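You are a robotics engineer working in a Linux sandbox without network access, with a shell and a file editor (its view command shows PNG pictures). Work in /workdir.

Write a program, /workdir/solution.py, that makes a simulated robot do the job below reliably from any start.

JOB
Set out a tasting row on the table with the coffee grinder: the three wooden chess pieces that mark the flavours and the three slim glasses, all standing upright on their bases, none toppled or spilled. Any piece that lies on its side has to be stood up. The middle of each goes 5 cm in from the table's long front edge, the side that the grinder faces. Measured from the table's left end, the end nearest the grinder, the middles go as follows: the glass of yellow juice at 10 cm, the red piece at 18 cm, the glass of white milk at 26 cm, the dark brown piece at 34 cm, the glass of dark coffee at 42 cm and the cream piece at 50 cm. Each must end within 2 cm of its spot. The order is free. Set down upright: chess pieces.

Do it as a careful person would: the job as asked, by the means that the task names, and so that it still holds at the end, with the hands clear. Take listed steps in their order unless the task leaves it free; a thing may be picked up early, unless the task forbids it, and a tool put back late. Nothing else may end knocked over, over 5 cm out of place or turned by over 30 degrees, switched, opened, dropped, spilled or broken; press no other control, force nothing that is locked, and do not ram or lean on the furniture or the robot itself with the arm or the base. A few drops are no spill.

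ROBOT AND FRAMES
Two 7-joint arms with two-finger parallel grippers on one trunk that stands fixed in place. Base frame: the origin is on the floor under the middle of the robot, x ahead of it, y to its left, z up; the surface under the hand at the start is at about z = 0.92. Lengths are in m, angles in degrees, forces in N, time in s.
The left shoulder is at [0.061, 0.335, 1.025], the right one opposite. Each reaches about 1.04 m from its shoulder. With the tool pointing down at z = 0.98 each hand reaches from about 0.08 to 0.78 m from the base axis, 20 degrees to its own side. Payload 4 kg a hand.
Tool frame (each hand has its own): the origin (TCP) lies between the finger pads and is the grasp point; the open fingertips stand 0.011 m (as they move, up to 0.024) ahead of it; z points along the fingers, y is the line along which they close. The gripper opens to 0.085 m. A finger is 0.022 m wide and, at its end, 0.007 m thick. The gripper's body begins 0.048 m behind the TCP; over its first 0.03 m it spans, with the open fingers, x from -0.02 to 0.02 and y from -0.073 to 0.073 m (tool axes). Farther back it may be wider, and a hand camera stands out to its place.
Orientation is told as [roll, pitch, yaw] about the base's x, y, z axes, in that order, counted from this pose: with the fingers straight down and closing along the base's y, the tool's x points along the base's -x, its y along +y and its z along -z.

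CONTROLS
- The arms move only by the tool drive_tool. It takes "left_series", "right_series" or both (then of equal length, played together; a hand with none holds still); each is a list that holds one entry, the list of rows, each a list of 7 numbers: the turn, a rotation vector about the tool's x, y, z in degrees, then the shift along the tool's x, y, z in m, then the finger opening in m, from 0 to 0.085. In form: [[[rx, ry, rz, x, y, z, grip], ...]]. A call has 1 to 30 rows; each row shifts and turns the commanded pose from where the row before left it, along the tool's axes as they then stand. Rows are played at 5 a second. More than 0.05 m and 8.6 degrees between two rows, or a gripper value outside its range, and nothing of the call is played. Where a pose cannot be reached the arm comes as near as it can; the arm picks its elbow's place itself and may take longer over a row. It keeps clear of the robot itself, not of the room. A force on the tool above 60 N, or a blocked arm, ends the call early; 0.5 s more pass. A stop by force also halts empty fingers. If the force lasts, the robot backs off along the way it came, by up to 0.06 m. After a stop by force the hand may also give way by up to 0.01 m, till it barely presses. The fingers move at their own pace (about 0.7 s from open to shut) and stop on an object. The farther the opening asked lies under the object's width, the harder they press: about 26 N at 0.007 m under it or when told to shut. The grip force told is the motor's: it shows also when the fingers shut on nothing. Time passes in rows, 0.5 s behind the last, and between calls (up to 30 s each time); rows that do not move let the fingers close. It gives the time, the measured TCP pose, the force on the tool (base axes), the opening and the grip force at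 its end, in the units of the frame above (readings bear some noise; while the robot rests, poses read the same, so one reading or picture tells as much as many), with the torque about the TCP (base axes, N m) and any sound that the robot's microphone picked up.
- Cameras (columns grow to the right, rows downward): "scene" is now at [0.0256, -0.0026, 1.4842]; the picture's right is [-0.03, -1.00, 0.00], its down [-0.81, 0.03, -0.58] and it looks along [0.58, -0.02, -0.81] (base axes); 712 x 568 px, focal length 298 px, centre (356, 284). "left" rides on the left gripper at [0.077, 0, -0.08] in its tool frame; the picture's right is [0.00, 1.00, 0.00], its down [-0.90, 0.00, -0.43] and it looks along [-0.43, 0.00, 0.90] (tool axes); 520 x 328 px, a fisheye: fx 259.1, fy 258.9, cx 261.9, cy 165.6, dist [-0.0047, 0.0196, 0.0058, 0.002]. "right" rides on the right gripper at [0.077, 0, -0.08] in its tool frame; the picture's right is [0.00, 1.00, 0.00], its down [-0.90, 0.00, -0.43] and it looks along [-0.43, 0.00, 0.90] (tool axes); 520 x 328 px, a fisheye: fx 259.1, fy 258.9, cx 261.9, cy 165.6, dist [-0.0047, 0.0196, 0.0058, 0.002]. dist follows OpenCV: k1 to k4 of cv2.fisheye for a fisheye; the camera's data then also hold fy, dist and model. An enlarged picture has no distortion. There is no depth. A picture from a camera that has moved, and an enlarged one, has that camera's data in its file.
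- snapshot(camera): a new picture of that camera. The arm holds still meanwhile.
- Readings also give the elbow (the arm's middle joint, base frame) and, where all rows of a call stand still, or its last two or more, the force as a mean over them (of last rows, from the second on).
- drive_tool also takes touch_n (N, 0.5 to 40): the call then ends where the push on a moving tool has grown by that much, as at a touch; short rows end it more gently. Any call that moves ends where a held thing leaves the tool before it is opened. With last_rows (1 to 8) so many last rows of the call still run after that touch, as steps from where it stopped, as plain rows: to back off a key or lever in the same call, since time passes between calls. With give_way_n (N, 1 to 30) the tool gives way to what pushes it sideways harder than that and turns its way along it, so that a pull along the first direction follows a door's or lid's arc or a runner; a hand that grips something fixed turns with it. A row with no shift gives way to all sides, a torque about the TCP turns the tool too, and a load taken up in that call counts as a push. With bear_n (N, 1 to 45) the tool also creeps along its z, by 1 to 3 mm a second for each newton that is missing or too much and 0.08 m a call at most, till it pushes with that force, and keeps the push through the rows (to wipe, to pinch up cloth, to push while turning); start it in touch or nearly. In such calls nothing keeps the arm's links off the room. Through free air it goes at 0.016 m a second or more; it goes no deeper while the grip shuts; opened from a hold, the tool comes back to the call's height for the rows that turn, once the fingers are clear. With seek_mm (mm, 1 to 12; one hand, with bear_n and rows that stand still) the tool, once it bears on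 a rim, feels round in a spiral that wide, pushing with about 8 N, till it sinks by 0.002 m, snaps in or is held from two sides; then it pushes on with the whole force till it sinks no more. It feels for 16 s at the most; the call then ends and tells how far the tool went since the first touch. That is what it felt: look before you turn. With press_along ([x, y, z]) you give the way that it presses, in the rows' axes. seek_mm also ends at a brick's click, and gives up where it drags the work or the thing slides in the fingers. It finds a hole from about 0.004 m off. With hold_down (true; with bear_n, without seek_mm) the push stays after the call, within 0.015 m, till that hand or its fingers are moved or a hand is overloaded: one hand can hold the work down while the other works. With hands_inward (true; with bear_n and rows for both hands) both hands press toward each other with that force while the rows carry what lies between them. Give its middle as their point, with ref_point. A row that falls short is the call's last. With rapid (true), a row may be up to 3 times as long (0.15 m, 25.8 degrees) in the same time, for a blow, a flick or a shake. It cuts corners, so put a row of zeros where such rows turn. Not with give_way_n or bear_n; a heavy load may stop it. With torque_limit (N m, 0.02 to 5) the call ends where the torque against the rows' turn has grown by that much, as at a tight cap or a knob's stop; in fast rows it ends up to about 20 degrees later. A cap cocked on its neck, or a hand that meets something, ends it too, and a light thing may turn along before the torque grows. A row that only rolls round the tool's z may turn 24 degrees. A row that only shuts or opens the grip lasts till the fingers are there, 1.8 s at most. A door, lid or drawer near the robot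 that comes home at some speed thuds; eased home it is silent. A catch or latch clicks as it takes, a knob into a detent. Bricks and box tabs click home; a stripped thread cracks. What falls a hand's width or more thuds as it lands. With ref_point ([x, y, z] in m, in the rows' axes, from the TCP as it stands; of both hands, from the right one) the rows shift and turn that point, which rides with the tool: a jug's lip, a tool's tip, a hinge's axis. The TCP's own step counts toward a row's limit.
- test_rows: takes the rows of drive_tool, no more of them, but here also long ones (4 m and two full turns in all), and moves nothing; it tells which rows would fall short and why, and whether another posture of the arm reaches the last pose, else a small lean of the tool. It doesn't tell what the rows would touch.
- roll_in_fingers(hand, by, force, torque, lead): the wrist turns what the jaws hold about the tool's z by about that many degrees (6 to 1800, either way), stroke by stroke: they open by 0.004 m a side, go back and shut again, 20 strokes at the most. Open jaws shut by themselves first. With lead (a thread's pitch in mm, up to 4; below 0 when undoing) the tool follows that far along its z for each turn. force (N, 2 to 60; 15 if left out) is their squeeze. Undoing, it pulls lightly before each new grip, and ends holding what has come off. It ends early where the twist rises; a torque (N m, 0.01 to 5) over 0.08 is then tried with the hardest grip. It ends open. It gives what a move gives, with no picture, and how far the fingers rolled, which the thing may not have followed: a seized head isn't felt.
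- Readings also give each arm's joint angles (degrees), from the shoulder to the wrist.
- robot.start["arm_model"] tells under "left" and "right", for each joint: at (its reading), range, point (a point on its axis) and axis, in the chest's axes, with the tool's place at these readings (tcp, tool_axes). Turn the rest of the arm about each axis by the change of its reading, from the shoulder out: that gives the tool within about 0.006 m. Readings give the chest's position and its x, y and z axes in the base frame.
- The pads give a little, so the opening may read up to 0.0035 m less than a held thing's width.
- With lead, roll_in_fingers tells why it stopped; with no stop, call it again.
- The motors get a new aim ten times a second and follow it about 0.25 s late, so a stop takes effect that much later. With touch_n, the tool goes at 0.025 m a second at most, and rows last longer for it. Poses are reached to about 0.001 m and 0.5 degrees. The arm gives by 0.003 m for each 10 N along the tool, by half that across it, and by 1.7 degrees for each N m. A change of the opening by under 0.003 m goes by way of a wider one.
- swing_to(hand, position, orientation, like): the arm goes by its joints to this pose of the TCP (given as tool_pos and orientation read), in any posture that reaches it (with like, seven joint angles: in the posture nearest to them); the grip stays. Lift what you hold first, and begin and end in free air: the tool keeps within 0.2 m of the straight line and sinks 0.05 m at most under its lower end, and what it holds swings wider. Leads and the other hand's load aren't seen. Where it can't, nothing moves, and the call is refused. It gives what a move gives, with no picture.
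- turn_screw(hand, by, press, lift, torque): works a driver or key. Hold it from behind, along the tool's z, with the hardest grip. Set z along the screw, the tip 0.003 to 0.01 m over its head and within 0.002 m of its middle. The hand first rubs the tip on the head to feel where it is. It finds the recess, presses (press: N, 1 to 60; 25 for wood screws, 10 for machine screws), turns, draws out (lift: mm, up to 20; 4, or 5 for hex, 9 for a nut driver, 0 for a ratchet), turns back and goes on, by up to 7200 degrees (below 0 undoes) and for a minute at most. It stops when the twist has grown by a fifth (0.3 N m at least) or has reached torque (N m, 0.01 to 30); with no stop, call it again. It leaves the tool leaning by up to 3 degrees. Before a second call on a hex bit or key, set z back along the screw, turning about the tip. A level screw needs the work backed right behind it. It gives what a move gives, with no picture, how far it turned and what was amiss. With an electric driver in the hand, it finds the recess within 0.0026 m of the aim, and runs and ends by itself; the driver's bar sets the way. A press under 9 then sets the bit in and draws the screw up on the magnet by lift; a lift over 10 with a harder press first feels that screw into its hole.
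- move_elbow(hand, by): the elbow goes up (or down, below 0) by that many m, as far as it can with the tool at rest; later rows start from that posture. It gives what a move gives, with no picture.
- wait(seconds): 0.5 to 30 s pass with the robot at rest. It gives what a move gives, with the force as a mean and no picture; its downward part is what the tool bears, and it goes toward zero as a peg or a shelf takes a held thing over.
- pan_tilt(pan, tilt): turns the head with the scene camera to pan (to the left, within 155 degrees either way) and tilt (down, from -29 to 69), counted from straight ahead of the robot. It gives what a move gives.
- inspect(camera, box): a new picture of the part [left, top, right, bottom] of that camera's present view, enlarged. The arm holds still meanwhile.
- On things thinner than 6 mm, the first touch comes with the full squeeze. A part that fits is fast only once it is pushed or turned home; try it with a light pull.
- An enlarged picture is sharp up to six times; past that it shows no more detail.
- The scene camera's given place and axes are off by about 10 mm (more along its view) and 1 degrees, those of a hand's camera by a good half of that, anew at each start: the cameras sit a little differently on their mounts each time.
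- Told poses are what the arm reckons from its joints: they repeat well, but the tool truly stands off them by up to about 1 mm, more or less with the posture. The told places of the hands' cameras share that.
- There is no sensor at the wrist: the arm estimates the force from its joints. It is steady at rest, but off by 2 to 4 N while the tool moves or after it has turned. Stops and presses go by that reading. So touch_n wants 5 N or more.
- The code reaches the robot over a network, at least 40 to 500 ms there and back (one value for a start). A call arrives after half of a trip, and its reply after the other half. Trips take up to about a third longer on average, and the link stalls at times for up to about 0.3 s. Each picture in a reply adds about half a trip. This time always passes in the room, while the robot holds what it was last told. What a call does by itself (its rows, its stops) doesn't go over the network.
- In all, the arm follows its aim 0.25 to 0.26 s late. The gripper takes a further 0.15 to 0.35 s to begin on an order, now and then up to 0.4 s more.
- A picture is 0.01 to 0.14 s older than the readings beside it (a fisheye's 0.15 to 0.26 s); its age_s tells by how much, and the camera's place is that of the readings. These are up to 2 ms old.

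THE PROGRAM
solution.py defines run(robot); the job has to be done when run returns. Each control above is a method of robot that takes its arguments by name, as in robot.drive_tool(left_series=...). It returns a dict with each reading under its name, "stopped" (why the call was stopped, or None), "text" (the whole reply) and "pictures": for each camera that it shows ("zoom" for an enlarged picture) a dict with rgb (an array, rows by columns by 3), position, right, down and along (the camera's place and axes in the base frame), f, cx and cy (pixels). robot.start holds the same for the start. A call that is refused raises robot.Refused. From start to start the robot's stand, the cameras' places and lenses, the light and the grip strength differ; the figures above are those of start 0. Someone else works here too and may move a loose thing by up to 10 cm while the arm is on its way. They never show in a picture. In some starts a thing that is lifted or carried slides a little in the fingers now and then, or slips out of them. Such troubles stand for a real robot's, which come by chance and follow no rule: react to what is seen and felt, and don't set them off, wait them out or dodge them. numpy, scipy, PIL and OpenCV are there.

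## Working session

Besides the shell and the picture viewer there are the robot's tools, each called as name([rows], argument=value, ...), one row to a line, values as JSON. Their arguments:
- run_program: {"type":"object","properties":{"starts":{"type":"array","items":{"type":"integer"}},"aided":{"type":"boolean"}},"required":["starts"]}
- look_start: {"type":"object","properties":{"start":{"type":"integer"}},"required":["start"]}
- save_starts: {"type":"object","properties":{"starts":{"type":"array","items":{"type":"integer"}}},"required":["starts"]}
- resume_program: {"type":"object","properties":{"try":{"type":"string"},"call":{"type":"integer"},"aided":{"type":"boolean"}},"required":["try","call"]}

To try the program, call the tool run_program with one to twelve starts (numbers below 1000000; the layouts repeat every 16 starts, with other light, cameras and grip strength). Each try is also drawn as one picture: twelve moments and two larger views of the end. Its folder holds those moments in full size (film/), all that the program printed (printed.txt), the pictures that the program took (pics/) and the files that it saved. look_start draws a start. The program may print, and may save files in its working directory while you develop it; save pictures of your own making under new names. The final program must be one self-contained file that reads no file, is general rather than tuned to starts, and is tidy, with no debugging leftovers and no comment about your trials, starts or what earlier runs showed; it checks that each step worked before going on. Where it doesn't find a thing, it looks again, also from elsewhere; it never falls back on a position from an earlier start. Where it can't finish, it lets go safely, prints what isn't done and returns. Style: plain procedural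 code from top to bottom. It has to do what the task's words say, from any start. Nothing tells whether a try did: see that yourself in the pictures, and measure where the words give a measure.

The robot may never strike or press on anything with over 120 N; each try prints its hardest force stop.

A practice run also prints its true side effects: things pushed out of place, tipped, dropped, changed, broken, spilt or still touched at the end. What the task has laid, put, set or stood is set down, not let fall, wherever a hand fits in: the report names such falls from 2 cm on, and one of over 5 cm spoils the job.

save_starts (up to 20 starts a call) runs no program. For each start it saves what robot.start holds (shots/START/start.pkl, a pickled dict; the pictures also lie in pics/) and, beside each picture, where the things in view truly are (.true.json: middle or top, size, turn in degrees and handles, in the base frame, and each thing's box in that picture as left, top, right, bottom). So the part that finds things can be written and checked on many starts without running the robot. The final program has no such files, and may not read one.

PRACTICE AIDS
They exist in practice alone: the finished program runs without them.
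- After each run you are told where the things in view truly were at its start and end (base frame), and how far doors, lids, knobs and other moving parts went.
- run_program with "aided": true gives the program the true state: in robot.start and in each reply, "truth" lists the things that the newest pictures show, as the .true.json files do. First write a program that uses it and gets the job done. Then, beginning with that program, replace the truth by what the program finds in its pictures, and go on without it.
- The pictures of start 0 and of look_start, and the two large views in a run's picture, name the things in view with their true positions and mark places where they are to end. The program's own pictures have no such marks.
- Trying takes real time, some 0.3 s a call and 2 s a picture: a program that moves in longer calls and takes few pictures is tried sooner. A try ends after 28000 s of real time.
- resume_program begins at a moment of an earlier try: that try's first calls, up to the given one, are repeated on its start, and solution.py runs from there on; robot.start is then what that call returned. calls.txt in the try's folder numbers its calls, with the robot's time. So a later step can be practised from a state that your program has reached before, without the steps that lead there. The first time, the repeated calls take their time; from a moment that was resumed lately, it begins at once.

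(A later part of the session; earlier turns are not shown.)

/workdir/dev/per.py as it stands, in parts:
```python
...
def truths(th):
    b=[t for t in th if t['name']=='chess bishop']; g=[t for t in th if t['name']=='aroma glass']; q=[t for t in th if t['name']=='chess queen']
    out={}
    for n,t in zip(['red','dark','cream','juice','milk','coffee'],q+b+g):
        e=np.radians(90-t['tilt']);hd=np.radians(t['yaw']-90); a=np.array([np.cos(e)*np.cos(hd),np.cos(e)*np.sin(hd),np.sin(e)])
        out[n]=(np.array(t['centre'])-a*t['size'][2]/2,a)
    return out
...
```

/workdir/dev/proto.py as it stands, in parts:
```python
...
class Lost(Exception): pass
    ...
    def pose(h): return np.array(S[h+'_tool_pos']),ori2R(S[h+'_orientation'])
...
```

View /workdir/dev/a.png

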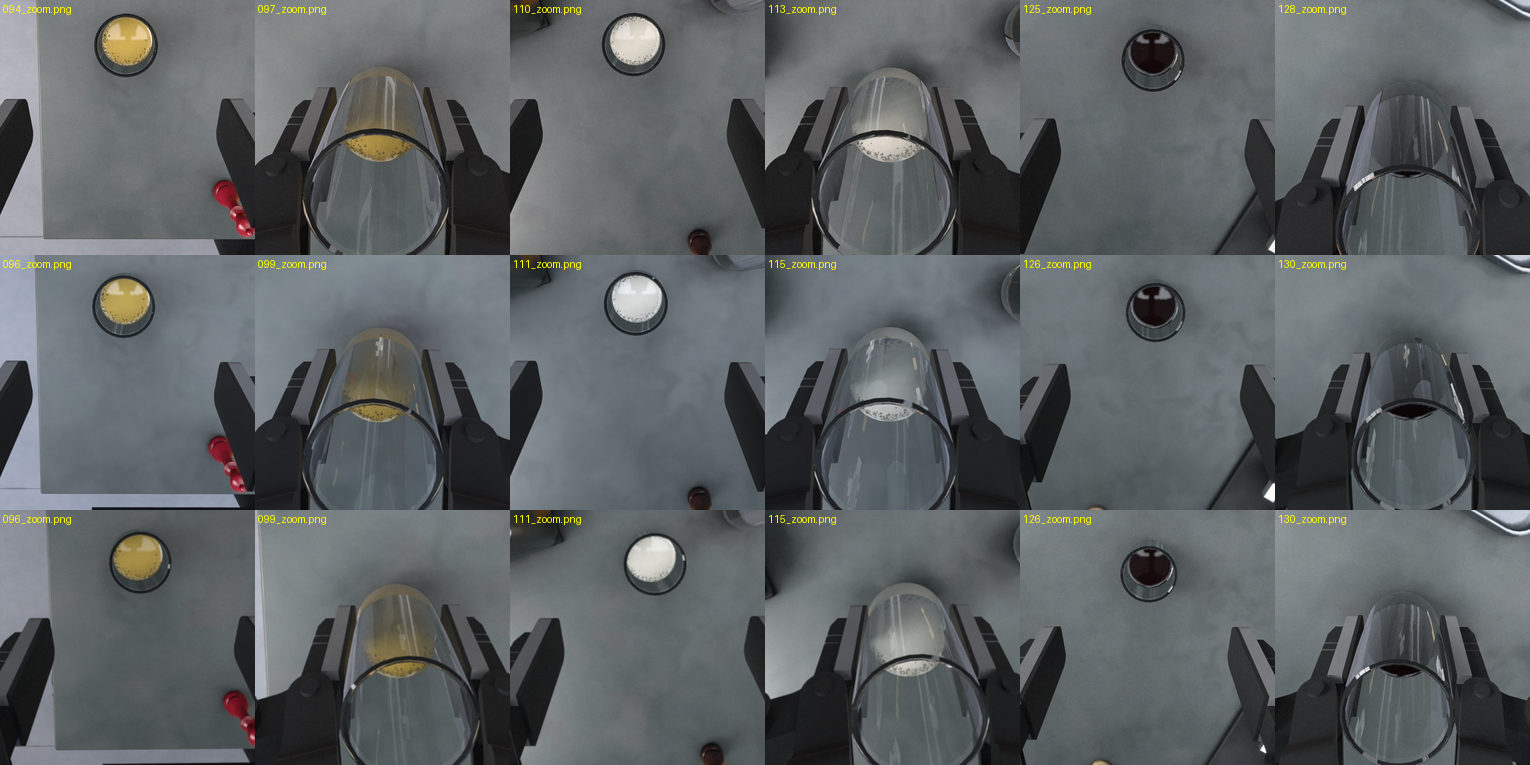

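View /workdir/dev/b.png

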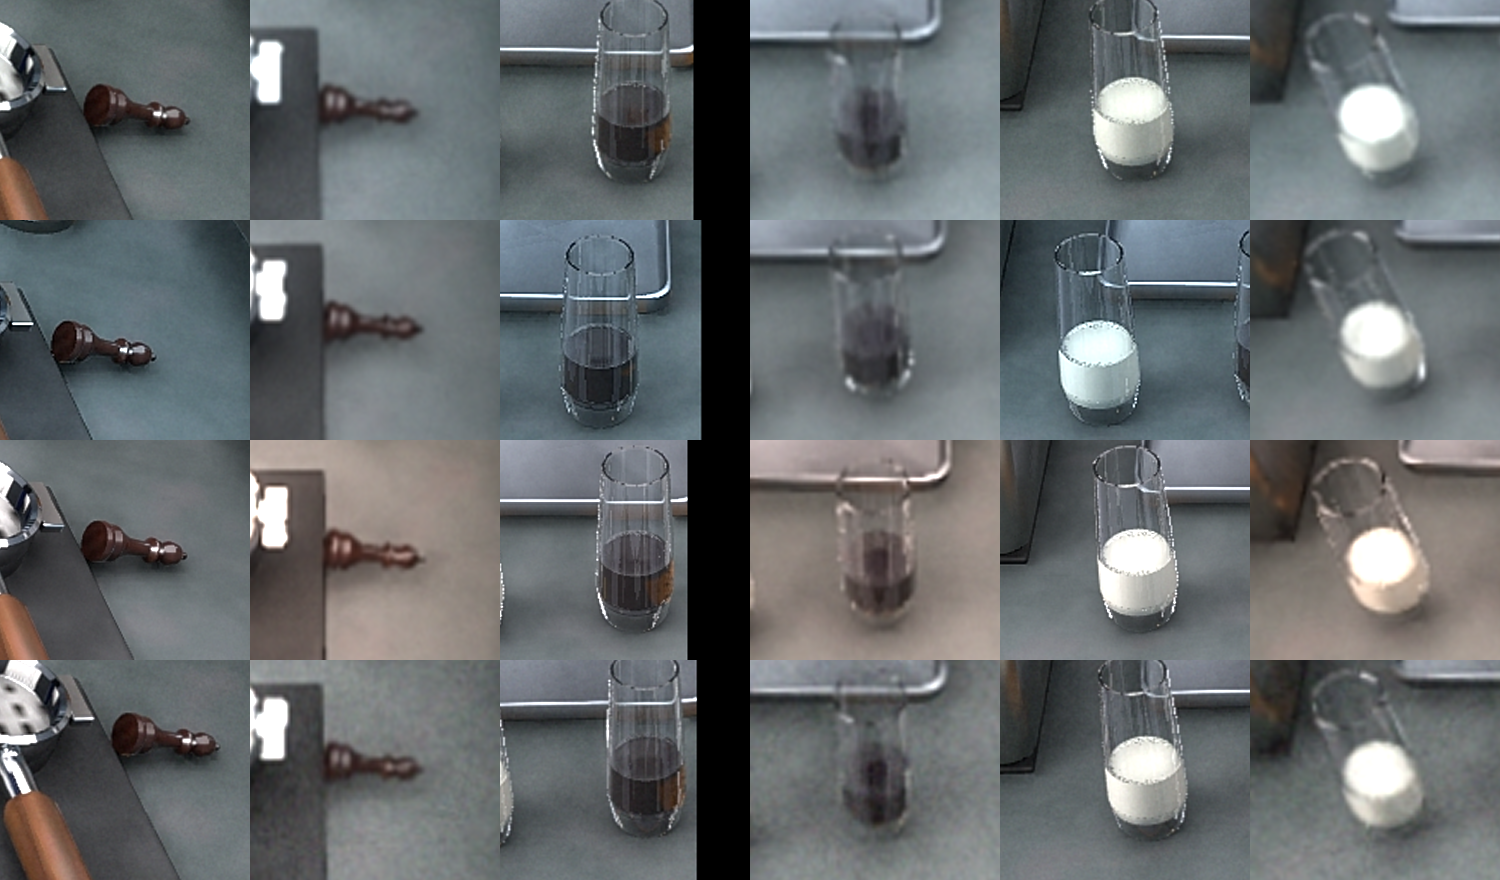

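```bash
cd /workdir; mkdir -p src; cat > src/a_head.py <<'EOF'
"""Sets out a tasting row of three glasses and three upright chess pieces.

The hand cameras measure the table, the six things and what stands around them.
Each thing is then looked at closely, carried low to its spot and checked there.
A thing's pose is (foot, axis): the middle of its base, and the way to its top.
A hand's pose is [x, y, z, heading, pitch]: the heading points to the camera's
side of the hand, and the pitch raises the fingers from straight down that way.
"""
from itertools import product
from types import SimpleNamespace

import cv2
import numpy as np
from scipy import ndimage
from scipy.optimize import minimize
from scipy.spatial import cKDTree
from scipy.spatial.transform import Rotation

UP = np.array([0.0, 0.0, 1.0])
TABLE_Z = 0.92
ROW_DEPTH = 0.05
ROW = {"red": 0.18, "cream": 0.50, "dark": 0.34, "juice": 0.10, "milk": 0.26, "coffee": 0.42}
GLASSES = ("juice", "milk", "coffee")
SIDE = {"left": 1, "right": -1}

# Outlines as (height, radius); of a glass it is the drink that shows.
STEM = [(0, 10.8), (5, 11), (9.5, 10), (13, 7.3), (18, 4.6)]
BISHOP = STEM + [(28, 3.3), (30.5, 6.8), (36, 3.8), (40, 6.1), (43.5, 5.7), (47, 2.2), (50, 1.5)]
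QUEEN = STEM + [(31, 3.3), (33.5, 6.8), (37, 4), (43, 5.7), (47, 7), (51, 2.3), (54, 1.5)]
DRINK = [(14, 15.5), (24, 17.8), (34, 18.3), (46, 18)]
OUTLINE = {name: np.array(mm) / 1000 for name, mm in (
    ("red", QUEEN), ("cream", BISHOP), ("dark", BISHOP),
    ("juice", DRINK), ("milk", DRINK), ("coffee", DRINK))}
GLASS = np.array([(0, 15), (30, 19.5), (50, 19.5), (98, 16)]) / 1000

# Ranges of log brightness, log red/green and log blue/green, relative to the table top.
COLOUR = {
    "red": ((-9, 9), (0.75, 9), (-0.05, 9)),
    "cream": ((0.15, 9), (0.15, 0.55), (-0.62, -0.15)),
    "dark": ((-9, -0.25), (0.22, 1.0), (-0.24, 0.2)),
    "juice": ((-0.3, 9), (0.1, 0.45), (-9, -0.3)),
    "milk": ((0.3, 1.3), (-0.05, 0.2), (-0.17, 0.07)),
    "coffee": ((-9, -0.27), (0.05, 0.8), (-0.3, 0.3)),
    "edge band": ((-1.2, 9), (0.3, 9), (-9, -0.25)),
}
EOF
cat > src/b_see.py <<'EOF'


# ---------------------------------------------------------------- pictures

def direction(heading, rise=0.0):
    heading, rise = np.radians(heading), np.radians(rise)
    return np.array([np.cos(rise) * np.cos(heading), np.cos(rise) * np.sin(heading), np.sin(rise)])


def heading_of(vector):
    return np.degrees(np.arctan2(vector[1], vector[0]))


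def rise_of(axis):
    return np.degrees(np.arcsin(np.clip(axis[2], -1, 1)))


def grid(*ticks):
    return np.stack(np.meshgrid(*ticks, indexing="ij"), -1).reshape(-1, len(ticks))


def rings(outline, foot, axis, count=20):
    """Points on a turned shape, one ring for each entry of its outline."""
    across = np.linalg.svd(axis[None])[2][1:]
    angles = np.linspace(0, 2 * np.pi, count, endpoint=False)
    circle = np.column_stack([np.cos(angles), np.sin(angles)]) @ across
    return foot + outline[:, :1, None] * axis + outline[:, 1:, None] * circle


def pinhole_view(picture):
    rgb, f = picture["rgb"], picture["f"]
    lens = np.array([[f, 0, picture["cx"]], [0, picture.get("fy", f), picture["cy"]], [0, 0, 1]])
    if "dist" in picture:
        plain = np.array([[f, 0, 340], [0, f, 210], [0, 0, 1]])
        rgb = cv2.fisheye.undistortImage(rgb, lens, np.array(picture["dist"], float),
                                         Knew=plain, new_size=(680, 420))
        lens = plain
    axes = np.column_stack([picture["right"], picture["down"], picture["along"]])
    return SimpleNamespace(rgb=rgb.astype(np.float32), lens=lens, axes=axes,
                           at=np.array(picture["position"], float), white=None)


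def project(view, points):
    local = (points - view.at) @ view.axes @ view.lens.T
    return local[..., :2] / np.maximum(local[..., 2:], 1e-3)


def on_level(view, pixels, z):
    rays = np.insert(np.asarray(pixels, float), 2, 1, axis=-1) @ (view.axes @ np.linalg.inv(view.lens)).T
    return view.at + rays * ((z - view.at[2]) / rays[..., 2])[..., None]


def in_view(view, points, border=0):
    pixels = project(view, points)
    return np.all((pixels > border) & (pixels < np.array(view.rgb.shape[1::-1]) - 1 - border), axis=-1)


def pixels_per_metre(view, point):
    return view.lens[0, 0] / max((point - view.at) @ view.axes[:, 2], 0.05)


def sample(image, pixels):
    return ndimage.map_coordinates(image, [pixels[..., 1], pixels[..., 0]], order=1)


def table_colour(views, points):
    """The median colour at points of the table top."""
    pixels = [project(view, points[in_view(view, points)]).astype(int) for view in views]
    return np.median(np.vstack([view.rgb[p[:, 1], p[:, 0]] for view, p in zip(views, pixels)]), axis=0)


def likeness(view, name):
    """How well each pixel fits a colour, from 0 to 1."""
    logs = np.log(cv2.GaussianBlur(view.rgb, (0, 0), 0.8) / view.white + 0.04)
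    features = logs.mean(2), logs[..., 0] - logs[..., 1], logs[..., 2] - logs[..., 1]
    fit = 1.0
    for value, (low, high), soft in zip(features, COLOUR[name], (0.2, 0.1, 0.1)):
        fit = fit * np.clip(np.minimum(value - low, high - value) / soft + 0.5, 0, 1)
    return fit.astype(np.float32)


def silhouette(view, name, foot, axis, origin, size):
    """The thing as it would show in a square window of the picture."""
    fine = 3 if size < 150 else 1
    pixels = (project(view, rings(OUTLINE[name], foot, axis)) - origin + 0.5) * fine - 0.5
    pixels = np.round(np.clip(pixels, -5000, 5000) * 16).astype(np.int32)
    mask = np.zeros((size * fine, size * fine), np.uint8)
    for pair in np.hstack([pixels[:-1], pixels[1:]]):
        cv2.fillConvexPoly(mask, cv2.convexHull(pair), 1, shift=4)
    return cv2.resize(mask.astype(np.float32), (size, size), interpolation=cv2.INTER_AREA)


def window(image, origin, size):
    return cv2.warpAffine(image, np.float32([[1, 0, -origin[0]], [0, 1, -origin[1]]]), (size, size))


def halo(mask, width):
    return cv2.dilate(mask, np.ones((2 * int(width) + 1,) * 2, np.uint8)) - mask


def middle(name, pose):
    return pose[0] + pose[1] * OUTLINE[name][[0, -1], 0].mean()


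def resting_poses(name, place):
    """The ways in which the thing can rest on the table at that place."""
    poses = [(place, UP)]
    if name not in GLASSES:
        for heading in range(0, 360, 15):
            axis = direction(heading, -5)
            poses.append((place + UP * 0.0085 - axis * OUTLINE[name][-1, 0] / 2, axis))
    return poses


def search(view, name, places):
    """The best overlap of colour and outline within 4 cm of any of the places, and its pose."""
    colour = likeness(view, name)
    best = 0.0, None
    for place in places[in_view(view, places, -30)]:
        centre = middle(name, resting_poses(name, place)[-1])
        scale = pixels_per_metre(view, centre)
        size, reach = int(0.11 * scale), int(0.04 * scale)
        origin = np.round(project(view, centre)) - size // 2
        patch = window(colour, origin - reach, size + 2 * reach)
        if patch.sum() < (0.011 * scale) ** 2:
            continue
        for foot, axis in resting_poses(name, place):
            mask = silhouette(view, name, foot, axis, origin, size)
            inside = cv2.matchTemplate(patch, mask, cv2.TM_CCORR)
            around = cv2.matchTemplate(patch, halo(mask, 0.008 * scale), cv2.TM_CCORR)
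            _, score, _, peak = cv2.minMaxLoc(inside / (mask.sum() + around + 1))
            if score > best[0]:
                moved = on_level(view, project(view, centre) + peak - reach, centre[2])
                best = score, (foot + moved - centre, axis)
    return best


def refine(views, name, pose_of, spread):
    """Fits the numbers that pose_of turns into a pose; spread is how far each may be off zero."""
    spread = np.array(spread)
    centre = middle(name, pose_of(0 * spread))
    windows = []
    for view in views:
        scale = pixels_per_metre(view, centre)
        size = int(0.09 * scale)
        origin = np.round(project(view, centre)) - size // 2
        mask = silhouette(view, name, *pose_of(0 * spread), origin, size)
        colour = window(likeness(view, name), origin, size) * (mask + halo(mask, 0.008 * scale))
        windows.append((view, origin, size, colour))

    def overlap(numbers):
        scores = []
        for view, origin, size, colour in windows:
            mask = silhouette(view, name, *pose_of(numbers * spread), origin, size)
            both = (mask * colour).sum()
            scores.append(both / (mask.sum() + colour.sum() - both + 1))
        return np.mean(scores)

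    numbers = 0 * spread
    for step in (0.7, -0.3):
        simplex = numbers + step * np.vstack([0 * spread, np.eye(len(spread))])
        numbers = minimize(lambda n: 0.005 * n @ n - overlap(n), numbers, method="Nelder-Mead",
                           options=dict(initial_simplex=simplex, xatol=0.02, fatol=5e-4, maxfev=300)).x
    return overlap(numbers), pose_of(numbers * spread)


def refine_resting(views, name, pose):
    """Two views also tell whether a piece lies raised or propped on something."""
    foot, axis = pose
    centre = middle(name, pose)
    half = np.linalg.norm(centre - foot)

    def pose_of(numbers):
        x, y, turn, z, rise = np.pad(numbers, (0, 5 - len(numbers)))
        new_axis = direction(heading_of(axis) + turn, rise_of(axis) + rise)
        return centre + [x, y, z] - half * new_axis, new_axis

    free = 2 if axis[2] > 0.9 else 3 if len(views) == 1 else 5
    return refine(views, name, pose_of, (0.006, 0.006, 12, 0.004, 5)[:free])


def find_rim(view, name, foot):
    """A glass from above: a dark ring with the drink inside. Gives the evidence and the pose."""
    grey = np.log(cv2.GaussianBlur(view.rgb.mean(2), (0, 0), 1.0) + 5)
    colour = likeness(view, name)
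    height, radius = GLASS[-1]
    circles = np.array([(height, radius + d) for d in (-0.003, -0.0007, 0.0016)] + [(0.046, 0.010)])
    circles = rings(circles, np.zeros(3), UP, 32)
    for reach, step in ((0.025, 0.0007), (0.001, 0.0002)):
        ticks = np.arange(-reach, reach, step)
        feet = foot + grid(ticks, ticks, [0])
        pixels = project(view, feet[:, None, None] + circles)
        inner, ring, outer = sample(grey, pixels[:, :3]).transpose(1, 0, 2)
        scores = np.clip((np.minimum(inner, outer) - ring) / 0.25, 0, 1).mean(1)
        scores *= np.clip(sample(colour, pixels[:, 3]).mean(1) / 0.3, 0, 1)
        foot = feet[np.argmax(scores)]
    return scores.max(), (foot, UP)


def mount_offset(views, position, axes, opening):
    """How far a hand's camera sits from its told place, from the edges of the open finger pads."""
    grey = np.median([view.rgb.mean(2) for view in views], axis=0)
    grey = cv2.GaussianBlur(np.log(grey + 10), (0, 0), 0.8)
    edges = np.array([  # from, to, and the way from the dark side to the light side, in mm
        [(11, 1.2, -26), (11, 1.2, 9), (0, 1, 0)], [(-9, 0, 11), (9, 0, 11), (0, 0, 1)],
        [(-11, 0, -26), (-11, 0, 9), (0, -1, 0)], [(11, 1.5, -26.5), (11, 7, -26.5), (0, 0, 1)],
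        [(11, 7.5, -26), (11, 7.5, -2), (0, -1, 0)]]) / 1000
    points = np.linspace(edges[:, 0], edges[:, 1], 8) + [0, opening / 2, 0]
    offset = np.zeros(3)
    for step, gap in ((0.002, 1.5), (0.0003, 0.6)):
        offsets = offset + grid(*[np.arange(-11, 12) * step] * 3)
        scores = 0
        for mirror in ([1, 1, 1], [1, -1, 1]):
            sides = np.stack([points + gap * edges[:, 2], points - gap * edges[:, 2]]) * mirror
            seen = position + (sides.reshape(2, 1, -1, 3) - offsets[:, None]) @ axes.T
            light, dark = sample(grey, project(views[-1], seen))
            scores = scores + np.tanh(3 * (light - dark)).mean(1)
        offset = offsets[np.argmax(scores)]
    return offset


def find_table(views, near, reach):
    """The table's front left corner and the heading of its depth, from its wooden edge band."""
    depths, lengths = np.arange(-reach, reach, 0.001), np.arange(-0.8, 0.3, 0.002)
    bands = [likeness(view, "edge band") for view in views]
    best = 0.0, None, None, None
    for heading in np.arange(-12, 12.01, 0.25):
        axes = np.array([direction(heading), direction(heading + 90)])
        points = (near + grid(depths, lengths[::5]) @ axes).reshape(len(depths), -1, 3)
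        band = np.mean([sample(b, project(view, points)) for b, view in zip(bands, views)], axis=(0, 2))
        drop = -ndimage.gaussian_filter1d(band, 2, order=1)
        if drop.max() > best[0]:
            best = drop.max(), heading, axes, depths[np.argmax(drop)]
    _, heading, axes, depth = best
    if heading is None:
        return None
    points = (near + grid(depth + np.arange(-0.005, 0.002, 0.001), lengths) @ axes).reshape(-1, len(lengths), 3)
    band = np.max([sample(b, project(view, points)) for b, view in zip(bands, views)], axis=(0, 1))
    end = np.argmax(np.cumsum(band - 0.4))
    if band[:end].sum() < 100 or end > len(lengths) - 10:
        return None
    return near + np.array([depth, lengths[end]]) @ axes, heading
EOF
cat > dev/t2.py <<'EOF'
import pickle,time,sys
exec(open('src/a_head.py').read()+open('src/b_see.py').read())
from per import truths
np.set_printoptions(precision=1,suppress=True,linewidth=200)
DB={}
for s in (7,8,9,10,11,16):
    L=pickle.load(open(f'runs/005_start{s}/log.pkl','rb')); T=truths(L[0]['truth']); C=L[0]['C']
    sv=pinhole_view(L[0]['pic']); sv.white=table_colour([sv],grid(np.arange(.45,.7,.01),np.arange(-.3,.3,.01),[TABLE_Z]))
    t=time.time();c,hd=find_table([sv],np.array([0.42,0.45,TABLE_Z]),0.2); print(s,'scene',(c-C)*1000,hd,round(time.time()-t,1))
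    d=DB[s]=dict(T=T,C=C)
    for h in('left','right'):
        E=[e for e in L if e['tag']==h]; V=[pinhole_view(e['pic']) for e in E]
        m=mount_offset(V,*E[-1]['pose'],0.0853)
        for v,e in zip(V,E): v.at+=e['pose'][1]@m; v.pose=e['pose']
        wh=table_colour(V,C+grid(np.arange(.02,.25,.01),-np.arange(.02,.58,.01),[0]))
        for v in V: v.white=wh
        d[h]=V; print('  ',h,m*1000,wh)
    t=time.time();c,hd=find_table(d['left'],c,0.06); print('   hand',(c-C)*1000,hd,round(time.time()-t,1))
    pl=C+grid(np.arange(0.03,0.4,0.06),-np.arange(0.03,0.96,0.06),[0])
    for n,v in (('juice',d['left'][1]),('red',d['left'][2]),('milk',d['left'][4]),('coffee',d['left'][5]),('coffee',d['right'][5]),('cream',d['right'][4]),('dark',d['right'][0])):
        t=time.time();sc,p=search(v,n,pl); sc2,p=refine_resting([v],n,p); print('     ',n,round(sc,2),round(sc2,2),(middle(n,p)-middle(n,T[n]))*1000,round(np.degrees(np.arccos(min(1,p[1]@T[n][1])))),round(time.time()-t,1))
pickle.dump(DB,open('dev/db.pkl','wb'))
EOF
python3 dev/t2.py
```

```text
7 scene [11.7 -9.7  0. ] -1.0 0.4
   left [-7.1  0.   6. ] [90. 97. 97.]
   right [-0.3 -2.3 -6.3] [ 92. 101. 104.]Traceback (most recent call last):
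  File "/workdir/dev/t2.py", line 18, in <module>
    t=time.time();c,hd=find_table(d['left'],c,0.06); print('   hand',(c-C)*1000,hd,round(time.time()-t,1))
                  ^^^^
TypeError: cannot unpack non-iterable NoneType object
```

```bash
cd /workdir; sed -i "s/^    t=time.time();c,hd=find_table(d\['left'\].*$/    #TABLE/" dev/t2.py; python3 dev/t2.py | tr -s ' '; cat > dev/t3.py <<'EOF'
import pickle,time,sys
exec(open('src/a_head.py').read()+open('src/b_see.py').read())
DB=pickle.load(open('dev/db.pkl','rb'))
rows=[]
for s in (7,9,16):
    d=DB[s];a,b=np.arange(.06,-.06,-.001),np.arange(0.08,-.43,-.001)
    P=(d['C']+grid(a,b,[0])).reshape(len(a),len(b),3)
    O=[np.dstack([sample(v.rgb[...,k]/v.white[k]*100,project(v,P)) for k in range(3)]) for v in d['left']]
    rows.append(np.hstack([O[0],O[1],np.median(O,0)]))
cv2.imwrite('dev/a.png',np.clip(np.vstack(rows),0,255)[...,::-1].astype(np.uint8))
EOF
python3 dev/t3.py
```

```text
7 scene [11.7 -9.7 0. ] -1.0 0.6
 left [-7.1 0. 6. ] [90. 97. 97.]
 right [-0.3 -2.3 -6.3] [ 92. 101. 104.]
 juice 0.39 0.38 [-4.4 -1.7 0. ] 0 0.1
 red 0.76 0.81 [ 4. -2.8 0.5] 0 0.8
 milk 0.76 0.74 [-0. -0.9 0. ] 0 0.3
 coffee 0.7 0.7 [-2.9 -3. 0. ] 0 0.3
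 coffee 0.64 0.66 [ 31.5 221.7 0. ] 0 0.3
 cream 0.48 0.46 [1.4 3.1 0.5] 2 1.1
 dark 0.58 0.6 [-72. 88. -2.5] 88 1.5
8 scene [-6.1 3.9 0. ] -0.5 0.6
 left [ 6. 0.3 -1.4] [75. 81. 83.]
 right [-3.5 5.1 7.7] [89. 95. 97.]
 juice 0.41 0.4 [-7.2 4.9 0. ] 0 0.1
 red 0.76 0.79 [-0.4 5.3 0.5] 2 0.6
 milk 0.72 0.73 [-4.6 7.2 0. ] 0 0.3
 coffee 0.63 0.66 [ 27.2 230.2 0. ] 0 0.3
 coffee 0.65 0.69 [ 33.7 217.1 0. ] 0 0.3
 cream 0.54 0.52 [3.2 1.3 0.5] 1 0.9
 dark 0.5 0.51 [209.2 -16.6 -2.5] 101 2.6
9 scene [ 3.9 -21.9 0. ] -0.25 0.3
 left [ 3.4 -7.1 2.9] [ 94. 104. 111.]
 right [ 2. 1.7 11.1] [103. 95. 89.]
 juice 0.33 0.32 [-6.5 2.2 0. ] 0 0.1
 red 0.72 0.72 [1. 2.1 0.5] 0 0.7
 milk 0.75 0.75 [-1.6 4.3 0. ] 0 0.3
 coffee 0.66 0.7 [ 27.6 224.4 0. ] 0 0.2
 coffee 0.72 0.7 [-7.4 -3.4 0. ] 0 0.3
 cream 0.23 0.24 [-1.2 0.1 0.5] 1 0.7
 dark 0.53 0.55 [-1.2 1.6 -2.5] 10 2.5
10 scene [-4.8 -9.9 0. ] 0.5 0.5
 left [0.9 0. 2. ] [86. 91. 94.]
 right [-0.3 -4.9 -2.3] [90. 95. 98.]
 juice 0.37 0.36 [-5.1 0.3 0. ] 0 0.1
 red 0.77 0.82 [2.7 0.1 0.5] 1 0.8
 milk 0.66 0.66 [1. 2.6 0. ] 0 0.3
 coffee 0.65 0.7 [ 32.5 223.4 0. ] 0 0.3
 coffee 0.64 0.64 [ 34.2 212.7 0. ] 0 0.3
 cream 0.42 0.41 [2.9 0.7 0.5] 1 1.2
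 dark 0.51 0.52 [-70.1 85.9 -2.5] 87 2.1
11 scene [ -4.3 -28.6 0. ] 1.0 0.4
 left [ 3.1 -5.4 3.1] [75. 80. 81.]
 right [ 3.1 -0.3 -8.3] [89. 92. 92.]
 juice 0.45 0.44 [-3.5 -0.6 0. ] 0 0.1
 red 0.76 0.82 [ 2.3 -0.3 0.5] 0 0.7
 milk 0.78 0.77 [-0.3 1.1 0. ] 0 0.2
 coffee 0.7 0.69 [-3.7 0.5 0. ] 0 0.2
 coffee 0.64 0.63 [-1.6 1.5 0. ] 0 0.3
 cream 0.46 0.46 [ 51.6 522.2 0.5] 32 1.1
 dark 0.49 0.5 [-68.9 85. -2.5] 92 2.0
16 scene [ 14.9 -24.1 0. ] 0.25 0.5
 left [-4.9 -2.6 1.1] [86. 90. 93.]
 right [-4. -3.7 5.4] [ 93. 98. 100.]
 juice 0.48 0.46 [-6.6 1.8 0. ] 0 0.1
 red 0.77 0.78 [1.7 2.2 0.5] 1 0.8
 milk 0.73 0.73 [-2. 3.9 0. ] 0 0.3
 coffee 0.64 0.67 [ 30.3 226.3 0. ] 0 0.3
 coffee 0.64 0.67 [ 29.5 210.5 0. ] 0 0.3
 cream 0.44 0.42 [ 2.9 -0.5 0.5] 3 1.2
 dark 0.55 0.58 [-69.9 84.3 -2.5] 88 2.5
```

View /workdir/dev/a.png

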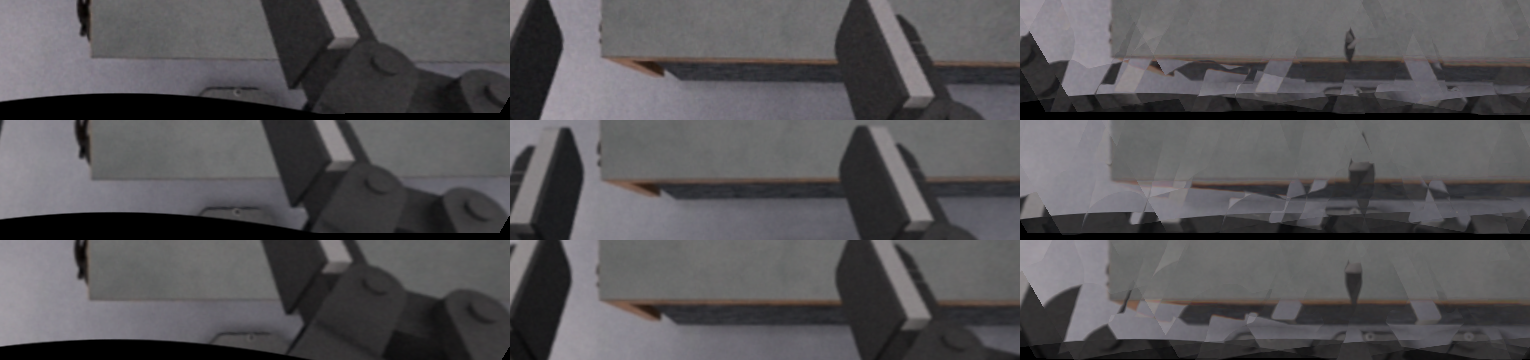

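```bash
cd /workdir; python3 - <<'EOF'
s=open('src/b_see.py').read()
s=s.replace('''def find_table(''','''def mount_turn(views):
    """How a hand's camera is turned on its mount, from features that its views share."""
    sift = cv2.SIFT_create(contrastThreshold=0.015)
    features = []
    for view in views:
        keys, descriptors = sift.detectAndCompute(view.rgb.mean(2).astype(np.uint8), None)
        features.append((np.array([(*key.pt, 1) for key in keys]) @ np.linalg.inv(view.lens).T, descriptors))
    pairs = []
    for i, j in combinations(range(len(views)), 2):
        matches = cv2.BFMatcher().knnMatch(features[i][1], features[j][1], k=2)
        matches = [m for m, second in matches if m.distance < 0.7 * second.distance]
        rays = features[i][0][[m.queryIdx for m in matches]], features[j][0][[m.trainIdx for m in matches]]
        moving = np.linalg.norm(rays[0] - rays[1], axis=1) > 0.04
        pairs.append((views[i], views[j], rays[0][moving], rays[1][moving]))

    def misses(turn):
        turn_matrix = Rotation.from_rotvec(turn).as_matrix()
        angles = [0.1 * turn]
        for first, second, rays, other_rays in pairs:
            normals = np.cross(second.at - first.at, rays @ (first.axes @ turn_matrix).T)
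            other_rays = other_rays @ (second.axes @ turn_matrix).T
            angles.append((normals * other_rays).sum(1) / np.linalg.norm(normals, axis=1))
        return np.concatenate(angles)

    turn = np.zeros(3)
    for scale in (0.006, 0.0015):
        turn = least_squares(misses, turn, loss="cauchy", f_scale=scale, x_scale=0.01).x
    return Rotation.from_rotvec(turn).as_matrix()


def find_table(''')
open('src/b_see.py','w').write(s)
s=open('src/a_head.py').read()
s=s.replace("import product","import combinations, product").replace("import minimize","import least_squares, minimize")
open('src/a_head.py','w').write(s)
s=open('dev/t2.py').read()
s=s.replace("        m=mount_offset(","""        Q=mount_turn(V); print('  turn',np.degrees(Rotation.from_matrix(Q).as_rotvec()),end='')
        for v in V: v.axes=v.axes@Q
        m=mount_offset(""").replace("search(v,n,pl)","search(v,n,T[n][0][None]*[1,1,0]+[0,0,TABLE_Z])").replace(",round(time.time()-t,1))\npickle",",end=';')\npickle").replace("m*1000,wh)","m*1000,end='')").replace("print(s,'scene'","print('\\n',s,'scene'")
open('dev/t2.py','w').write(s)
EOF
python3 dev/t2.py | tr -s ' '
```

```text
 7 scene [11.7 -9.7 0. ] -1.0 0.5
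 turn [ 0.9 -0.4 -0.5] left [-8.3 0.3 5.1] turn [0.1 0.5 0.2] right [-0.6 -3.1 -6.6] juice 0.41 0.41 [2. 0.9 0. ] 0; red 0.76 0.81 [10.1 -0. 0.5] 1; milk 0.74 0.74 [6.4 1.5 0. ] 0; coffee 0.66 0.66 [5.3 0.2 0. ] 0; coffee 0.55 0.55 [-1.2 0.7 0. ] 0; cream 0.46 0.46 [1.9 0.1 0.5] 1; dark 0.29 0.3 [ 1.8 1.5 -2.5] 10;
 8 scene [-6.1 3.9 0. ] -0.5 0.5
 turn [0.3 0.8 0.2] left [ 5.7 -1.1 -1.7] turn [-0.6 0.1 0.4] right [-3.2 5.4 8.3] juice 0.4 0.4 [-5.1 0.3 0. ] 0; red 0.76 0.79 [1.7 0.4 0.5] 1; milk 0.72 0.72 [-2.5 2.6 0. ] 0; coffee 0.46 0.46 [-3. 2.7 0. ] 0; coffee 0.59 0.59 [-6.5 -0.6 0. ] 0; cream 0.51 0.52 [0.1 0.6 0.5] 2; dark 0.47 0.48 [ 0.4 1. -2.5] 9;
 9 scene [ 3.9 -21.9 0. ] -0.25 0.5
 turn [0.2 0.1 0.4] left [ 3.4 -6.9 2.6] turn [ 0.6 0.1 -0.4] right [ 1.4 1.1 10.3] juice 0.33 0.33 [-4.2 1.8 0. ] 0; red 0.71 0.73 [2.2 1.4 0.5] 1; milk 0.75 0.75 [-0.1 3.1 0. ] 0; coffee 0.5 0.5 [-4.3 1.9 0. ] 0; coffee 0.71 0.71 [-2.9 -1.8 0. ] 0; cream 0.24 0.24 [ 1.8 -0. 0.5] 1; dark 0.53 0.56 [ 2.6 1.4 -2.5] 10;
 10 scene [-4.8 -9.9 0. ] 0.5 0.4
 turn [-0.4 -0.2 -0.2] left [1.4 0.3 2.6] turn [ 0. 0.1 -0.3] right [-0.3 -5.4 -2.3] juice 0.38 0.38 [-6.2 1.5 0. ] 0; red 0.79 0.82 [0.5 1.8 0.5] 1; milk 0.66 0.66 [-0.5 4.1 0. ] 0; coffee 0.57 0.57 [-5.9 2.5 0. ] 0; coffee 0.54 0.55 [-1.3 -0.7 0. ] 0; cream 0.41 0.41 [3. 0.3 0.5] 1; dark 0.44 0.45 [ 3. 0.5 -2.5] 10;
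 11 scene [ -4.3 -28.6 0. ] 1.0 0.6
 turn [ 0.4 -0.2 -0.5] left [ 2.6 -5.7 2.6] turn [ 0.2 -0.1 0.3] right [ 2.9 0.3 -8.6] juice 0.44 0.44 [-1.9 1.5 0. ] 0; red 0.78 0.82 [5. 1.3 0.5] 2; milk 0.77 0.77 [2.2 3. 0. ] 0; coffee 0.69 0.7 [-0.3 2.8 0. ] 0; coffee 0.63 0.64 [0.6 1.3 0. ] 0; cream 0.42 0.42 [4.2 0.9 0.5] 1; dark 0.45 0.47 [ 4.8 2.2 -2.5] 9;
 16 scene [ 14.9 -24.1 0. ] 0.25 0.5
 turn [ 0.7 -0.1 -0.4] left [-5.7 -2.9 0.6] turn [ 1. -1.1 0.4] right [-4.9 -1.4 4.3] juice 0.42 0.42 [-2.1 3.4 0. ] 0; red 0.77 0.79 [6.2 3.5 0.5] 1; milk 0.72 0.72 [2.5 4.8 0. ] 0; coffee 0.59 0.59 [1.1 4.5 0. ] 0; coffee 0.56 0.56 [8.7 5.1 0. ] 0; cream 0.41 0.42 [8.9 5.4 0.5] 2; dark 0.41 0.43 [10.9 6.5 -2.5] 11;
```

```bash
cd /workdir; cat > dev/t4.py <<'EOF'
import pickle,time,sys,json,glob
exec(open('src/a_head.py').read()+open('src/b_see.py').read())
np.set_printoptions(precision=2,suppress=True,linewidth=200)
DB=pickle.load(open('dev/db.pkl','rb'))
def feats(v):
    logs=np.log(cv2.GaussianBlur(v.rgb,(0,0),0.8)/v.white+0.04)
    return np.dstack([logs.mean(2),logs[...,0]-logs[...,1],logs[...,2]-logs[...,1]]).astype(np.float32)
ST={}
for s,d in DB.items():
    C,T=d['C'],d['T']
    for v in d['zoom']: v.white=table_colour(d['zoom'],C+grid(np.arange(.02,.25,.01),-np.arange(.02,.58,.01),[0]))
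    for kind,l in (('hand',(('juice',d['left'][1]),('red',d['left'][2]),('milk',d['left'][4]),('coffee',d['left'][5]),('coffee',d['right'][5]),('cream',d['right'][4]),('dark',d['right'][0]))),('zoom',[(n,d['zoom'][n in('cream','dark')]) for n in ROW])):
        for n,v in l:
            sc,p=search(v,n,T[n][0][None]*[1,1,0]+[0,0,TABLE_Z]); 
            if p is None: continue
            o=np.round(project(v,middle(n,p)))-60; m=silhouette(v,n,*p,o,120)>0.9
            ST.setdefault((n,kind),[]).append(window(feats(v),o,120)[m])
    for n,v,P,r in (('handle',d['right'][0],[0.06,-0.765,0.025],5),('tamper',d['right'][0],[0.30,-0.86,0.065],6),('mat',d['right'][1],[0.08,-0.71,0.006],12),('box',d['left'][3],[0.29,-0.21,0.04],8),('floor',d['left'][0],[0.08,0.1,0],12),('table',d['left'][3],[0.12,-0.25,0],50)):
        u=project(v,C+P).astype(int); ST.setdefault((n,'hand'),[]).append(feats(v)[u[1]-r:u[1]+r,u[0]-r:u[0]+r].reshape(-1,3))
for k,l in sorted(ST.items()):
    X=np.vstack(l); print(k,*np.percentile(X,[10,50,90],axis=0).T,'med range',*np.percentile([np.median(x,0) for x in l],[0,100],axis=0).T)
rows=[]
for s in (2,4):
    F=sorted(glob.glob(f'runs/004_start{s}/pics/*zoom.png')); t=[]
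    for f in [F[i] for i in (3,6,8,9,11,12,16)]:
        v=SimpleNamespace(rgb=cv2.imread(f)[...,::-1].astype(np.float32)); v.white=np.median(v.rgb[:200].reshape(-1,3),0); print(v.white,end='')
        x=feats(v)[:380,150:370]; g=lambda a:np.repeat(np.clip(a,0,255)[...,None],3,2)
        t.append(np.vstack([v.rgb[:380,150:370]*1.3,g(128+x[...,1]*300),g(128-x[...,2]*300)]))
    rows.append(np.hstack(t))
cv2.imwrite('dev/a.png',cv2.resize(np.clip(np.hstack(rows),0,255)[...,::-1].astype(np.uint8),None,fx=.5,fy=.5,interpolation=cv2.INTER_AREA))
EOF
python3 dev/t4.py | tr -s ' '
```

```text
Traceback (most recent call last):
  File "/workdir/dev/t4.py", line 11, in <module>
    for v in d['zoom']: v.white=table_colour(d['zoom'],C+grid(np.arange(.02,.25,.01),-np.arange(.02,.58,.01),[0]))
             ~^^^^^^^^
KeyError: 'zoom'
```

View /workdir/dev/a.png

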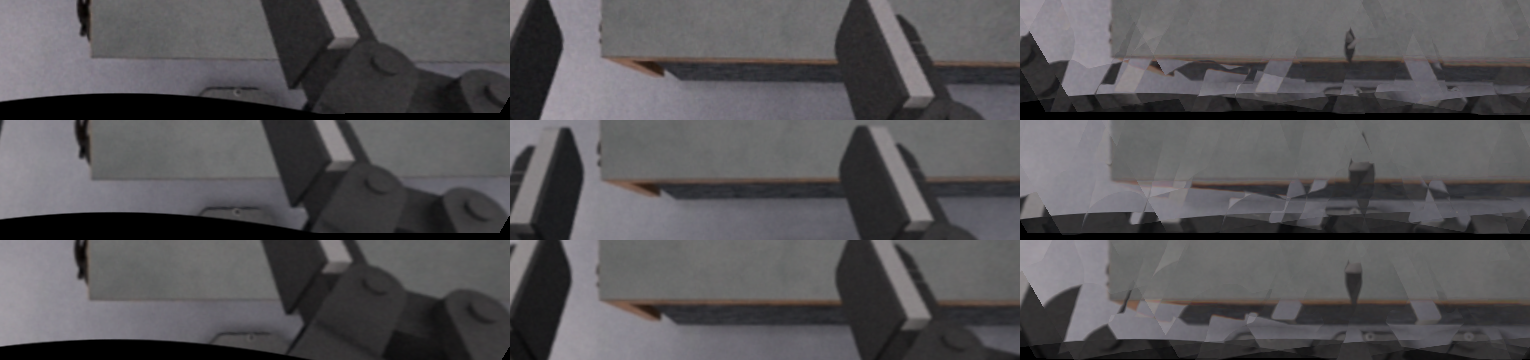

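```bash
cd /workdir; sed -i "s/^    C,T=d\['C'\],d\['T'\]/    C,T=d['C'],d['T']; d['zoom']=[pinhole_view(e['pic']) for e in pickle.load(open(f'runs\/005_start{s}\/log.pkl','rb')) if e['tag']=='zoom']/" dev/t4.py; python3 dev/t4.py | tr -s ' '
```

```text
('box', 'hand') [-0.89 -0.79 -0.68] [0.07 0.17 0.24] [-0.09 -0.03 -0. ] med range [-0.84 -0.73] [0.1 0.2] [-0.05 -0.02]
('coffee', 'hand') [-1.15 -0.82 -0.46] [0.02 0.07 0.12] [0. 0.04 0.09] med range [-0.92 -0.72] [0.05 0.09] [0.03 0.05]
('coffee', 'zoom') [-1.18 -0.72 -0.38] [0.03 0.08 0.16] [-0.04 0.03 0.06] med range [-0.76 -0.67] [0.06 0.1 ] [0.02 0.03]
('cream', 'hand') [0.25 0.58 0.75] [0.12 0.15 0.17] [-0.25 -0.22 -0.18] med range [0.52 0.63] [0.13 0.16] [-0.22 -0.21]
('cream', 'zoom') [0.11 0.71 0.93] [0.14 0.17 0.2 ] [-0.29 -0.24 -0.18] med range [0.68 0.75] [0.16 0.18] [-0.24 -0.23]
('dark', 'hand') [-1.18 -0.86 -0.44] [0.13 0.22 0.33] [-0.06 -0.02 0.01] med range [-0.92 -0.77] [0.19 0.24] [-0.04 -0.01]
('dark', 'zoom') [-1.68 -1.1 -0.19] [0.1 0.36 0.66] [-0.18 -0.05 -0. ] med range [-1.19 -0.96] [0.31 0.38] [-0.06 -0.03]
('floor', 'hand') [-1.22 -1.09 0.33] [-0.02 0.01 0.04] [0.01 0.03 0.05] med range [-1.22 -0.99] [-0. 0.02] [0.02 0.04]
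('handle', 'hand') [-0.26 -0.08 0.03] [0.23 0.25 0.3 ] [-0.16 -0.11 -0.09] med range [-0.17 0.02] [0.24 0.26] [-0.11 -0.1 ]
('juice', 'hand') [-0.29 0.16 0.4 ] [0.11 0.14 0.18] [-0.48 -0.29 -0.21] med range [0.1 0.21] [0.13 0.15] [-0.3 -0.28]
('juice', 'zoom') [-0.31 0.03 0.28] [0.15 0.19 0.21] [-0.58 -0.51 -0.34] med range [-0. 0.05] [0.19 0.2 ] [-0.54 -0.49]
('mat', 'hand') [-0.56 -0.45 -0.36] [0.02 0.04 0.05] [-0.02 0. 0.02] med range [-0.51 -0.37] [0.03 0.04] [-0. 0.01]
('milk', 'hand') [0.14 0.45 0.55] [0.03 0.04 0.05] [-0.06 -0.05 -0.04] med range [0.41 0.51] [0.04 0.05] [-0.05 -0.05]
('milk', 'zoom') [0.17 0.55 0.69] [0.04 0.05 0.07] [-0.06 -0.05 -0.04] med range [0.53 0.56] [0.05 0.06] [-0.06 -0.05]
('red', 'hand') [-0.69 -0.35 -0.01] [0.7 0.96 1.32] [0.09 0.15 0.28] med range [-0.4 -0.29] [0.91 0.99] [0.14 0.16]
('red', 'zoom') [-1.17 -0.5 0.17] [0.71 1.2 1.61] [0.08 0.23 0.42] med range [-0.55 -0.46] [1.15 1.25] [0.21 0.25]
('table', 'hand') [-0.06 0.04 0.1 ] [-0.02 -0. 0.02] [-0. 0. 0.01] med range [0.01 0.1 ] [-0.01 0. ] [-0. 0.01]
('tamper', 'hand') [-0.96 -0.62 -0.04] [0.25 0.38 0.44] [-0.3 -0.23 -0.13] med range [-0.97 -0.24] [0.32 0.41] [-0.27 -0.16]
[86. 93. 94.][104. 112. 115.][ 96. 104. 106.][106. 113. 115.][101. 109. 111.][121. 124. 124.][105. 110. 113.][78. 87. 90.][101. 113. 119.][106. 119. 123.][ 99. 109. 113.][ 91. 102. 107.][112. 122. 126.][100. 110. 114.]
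```

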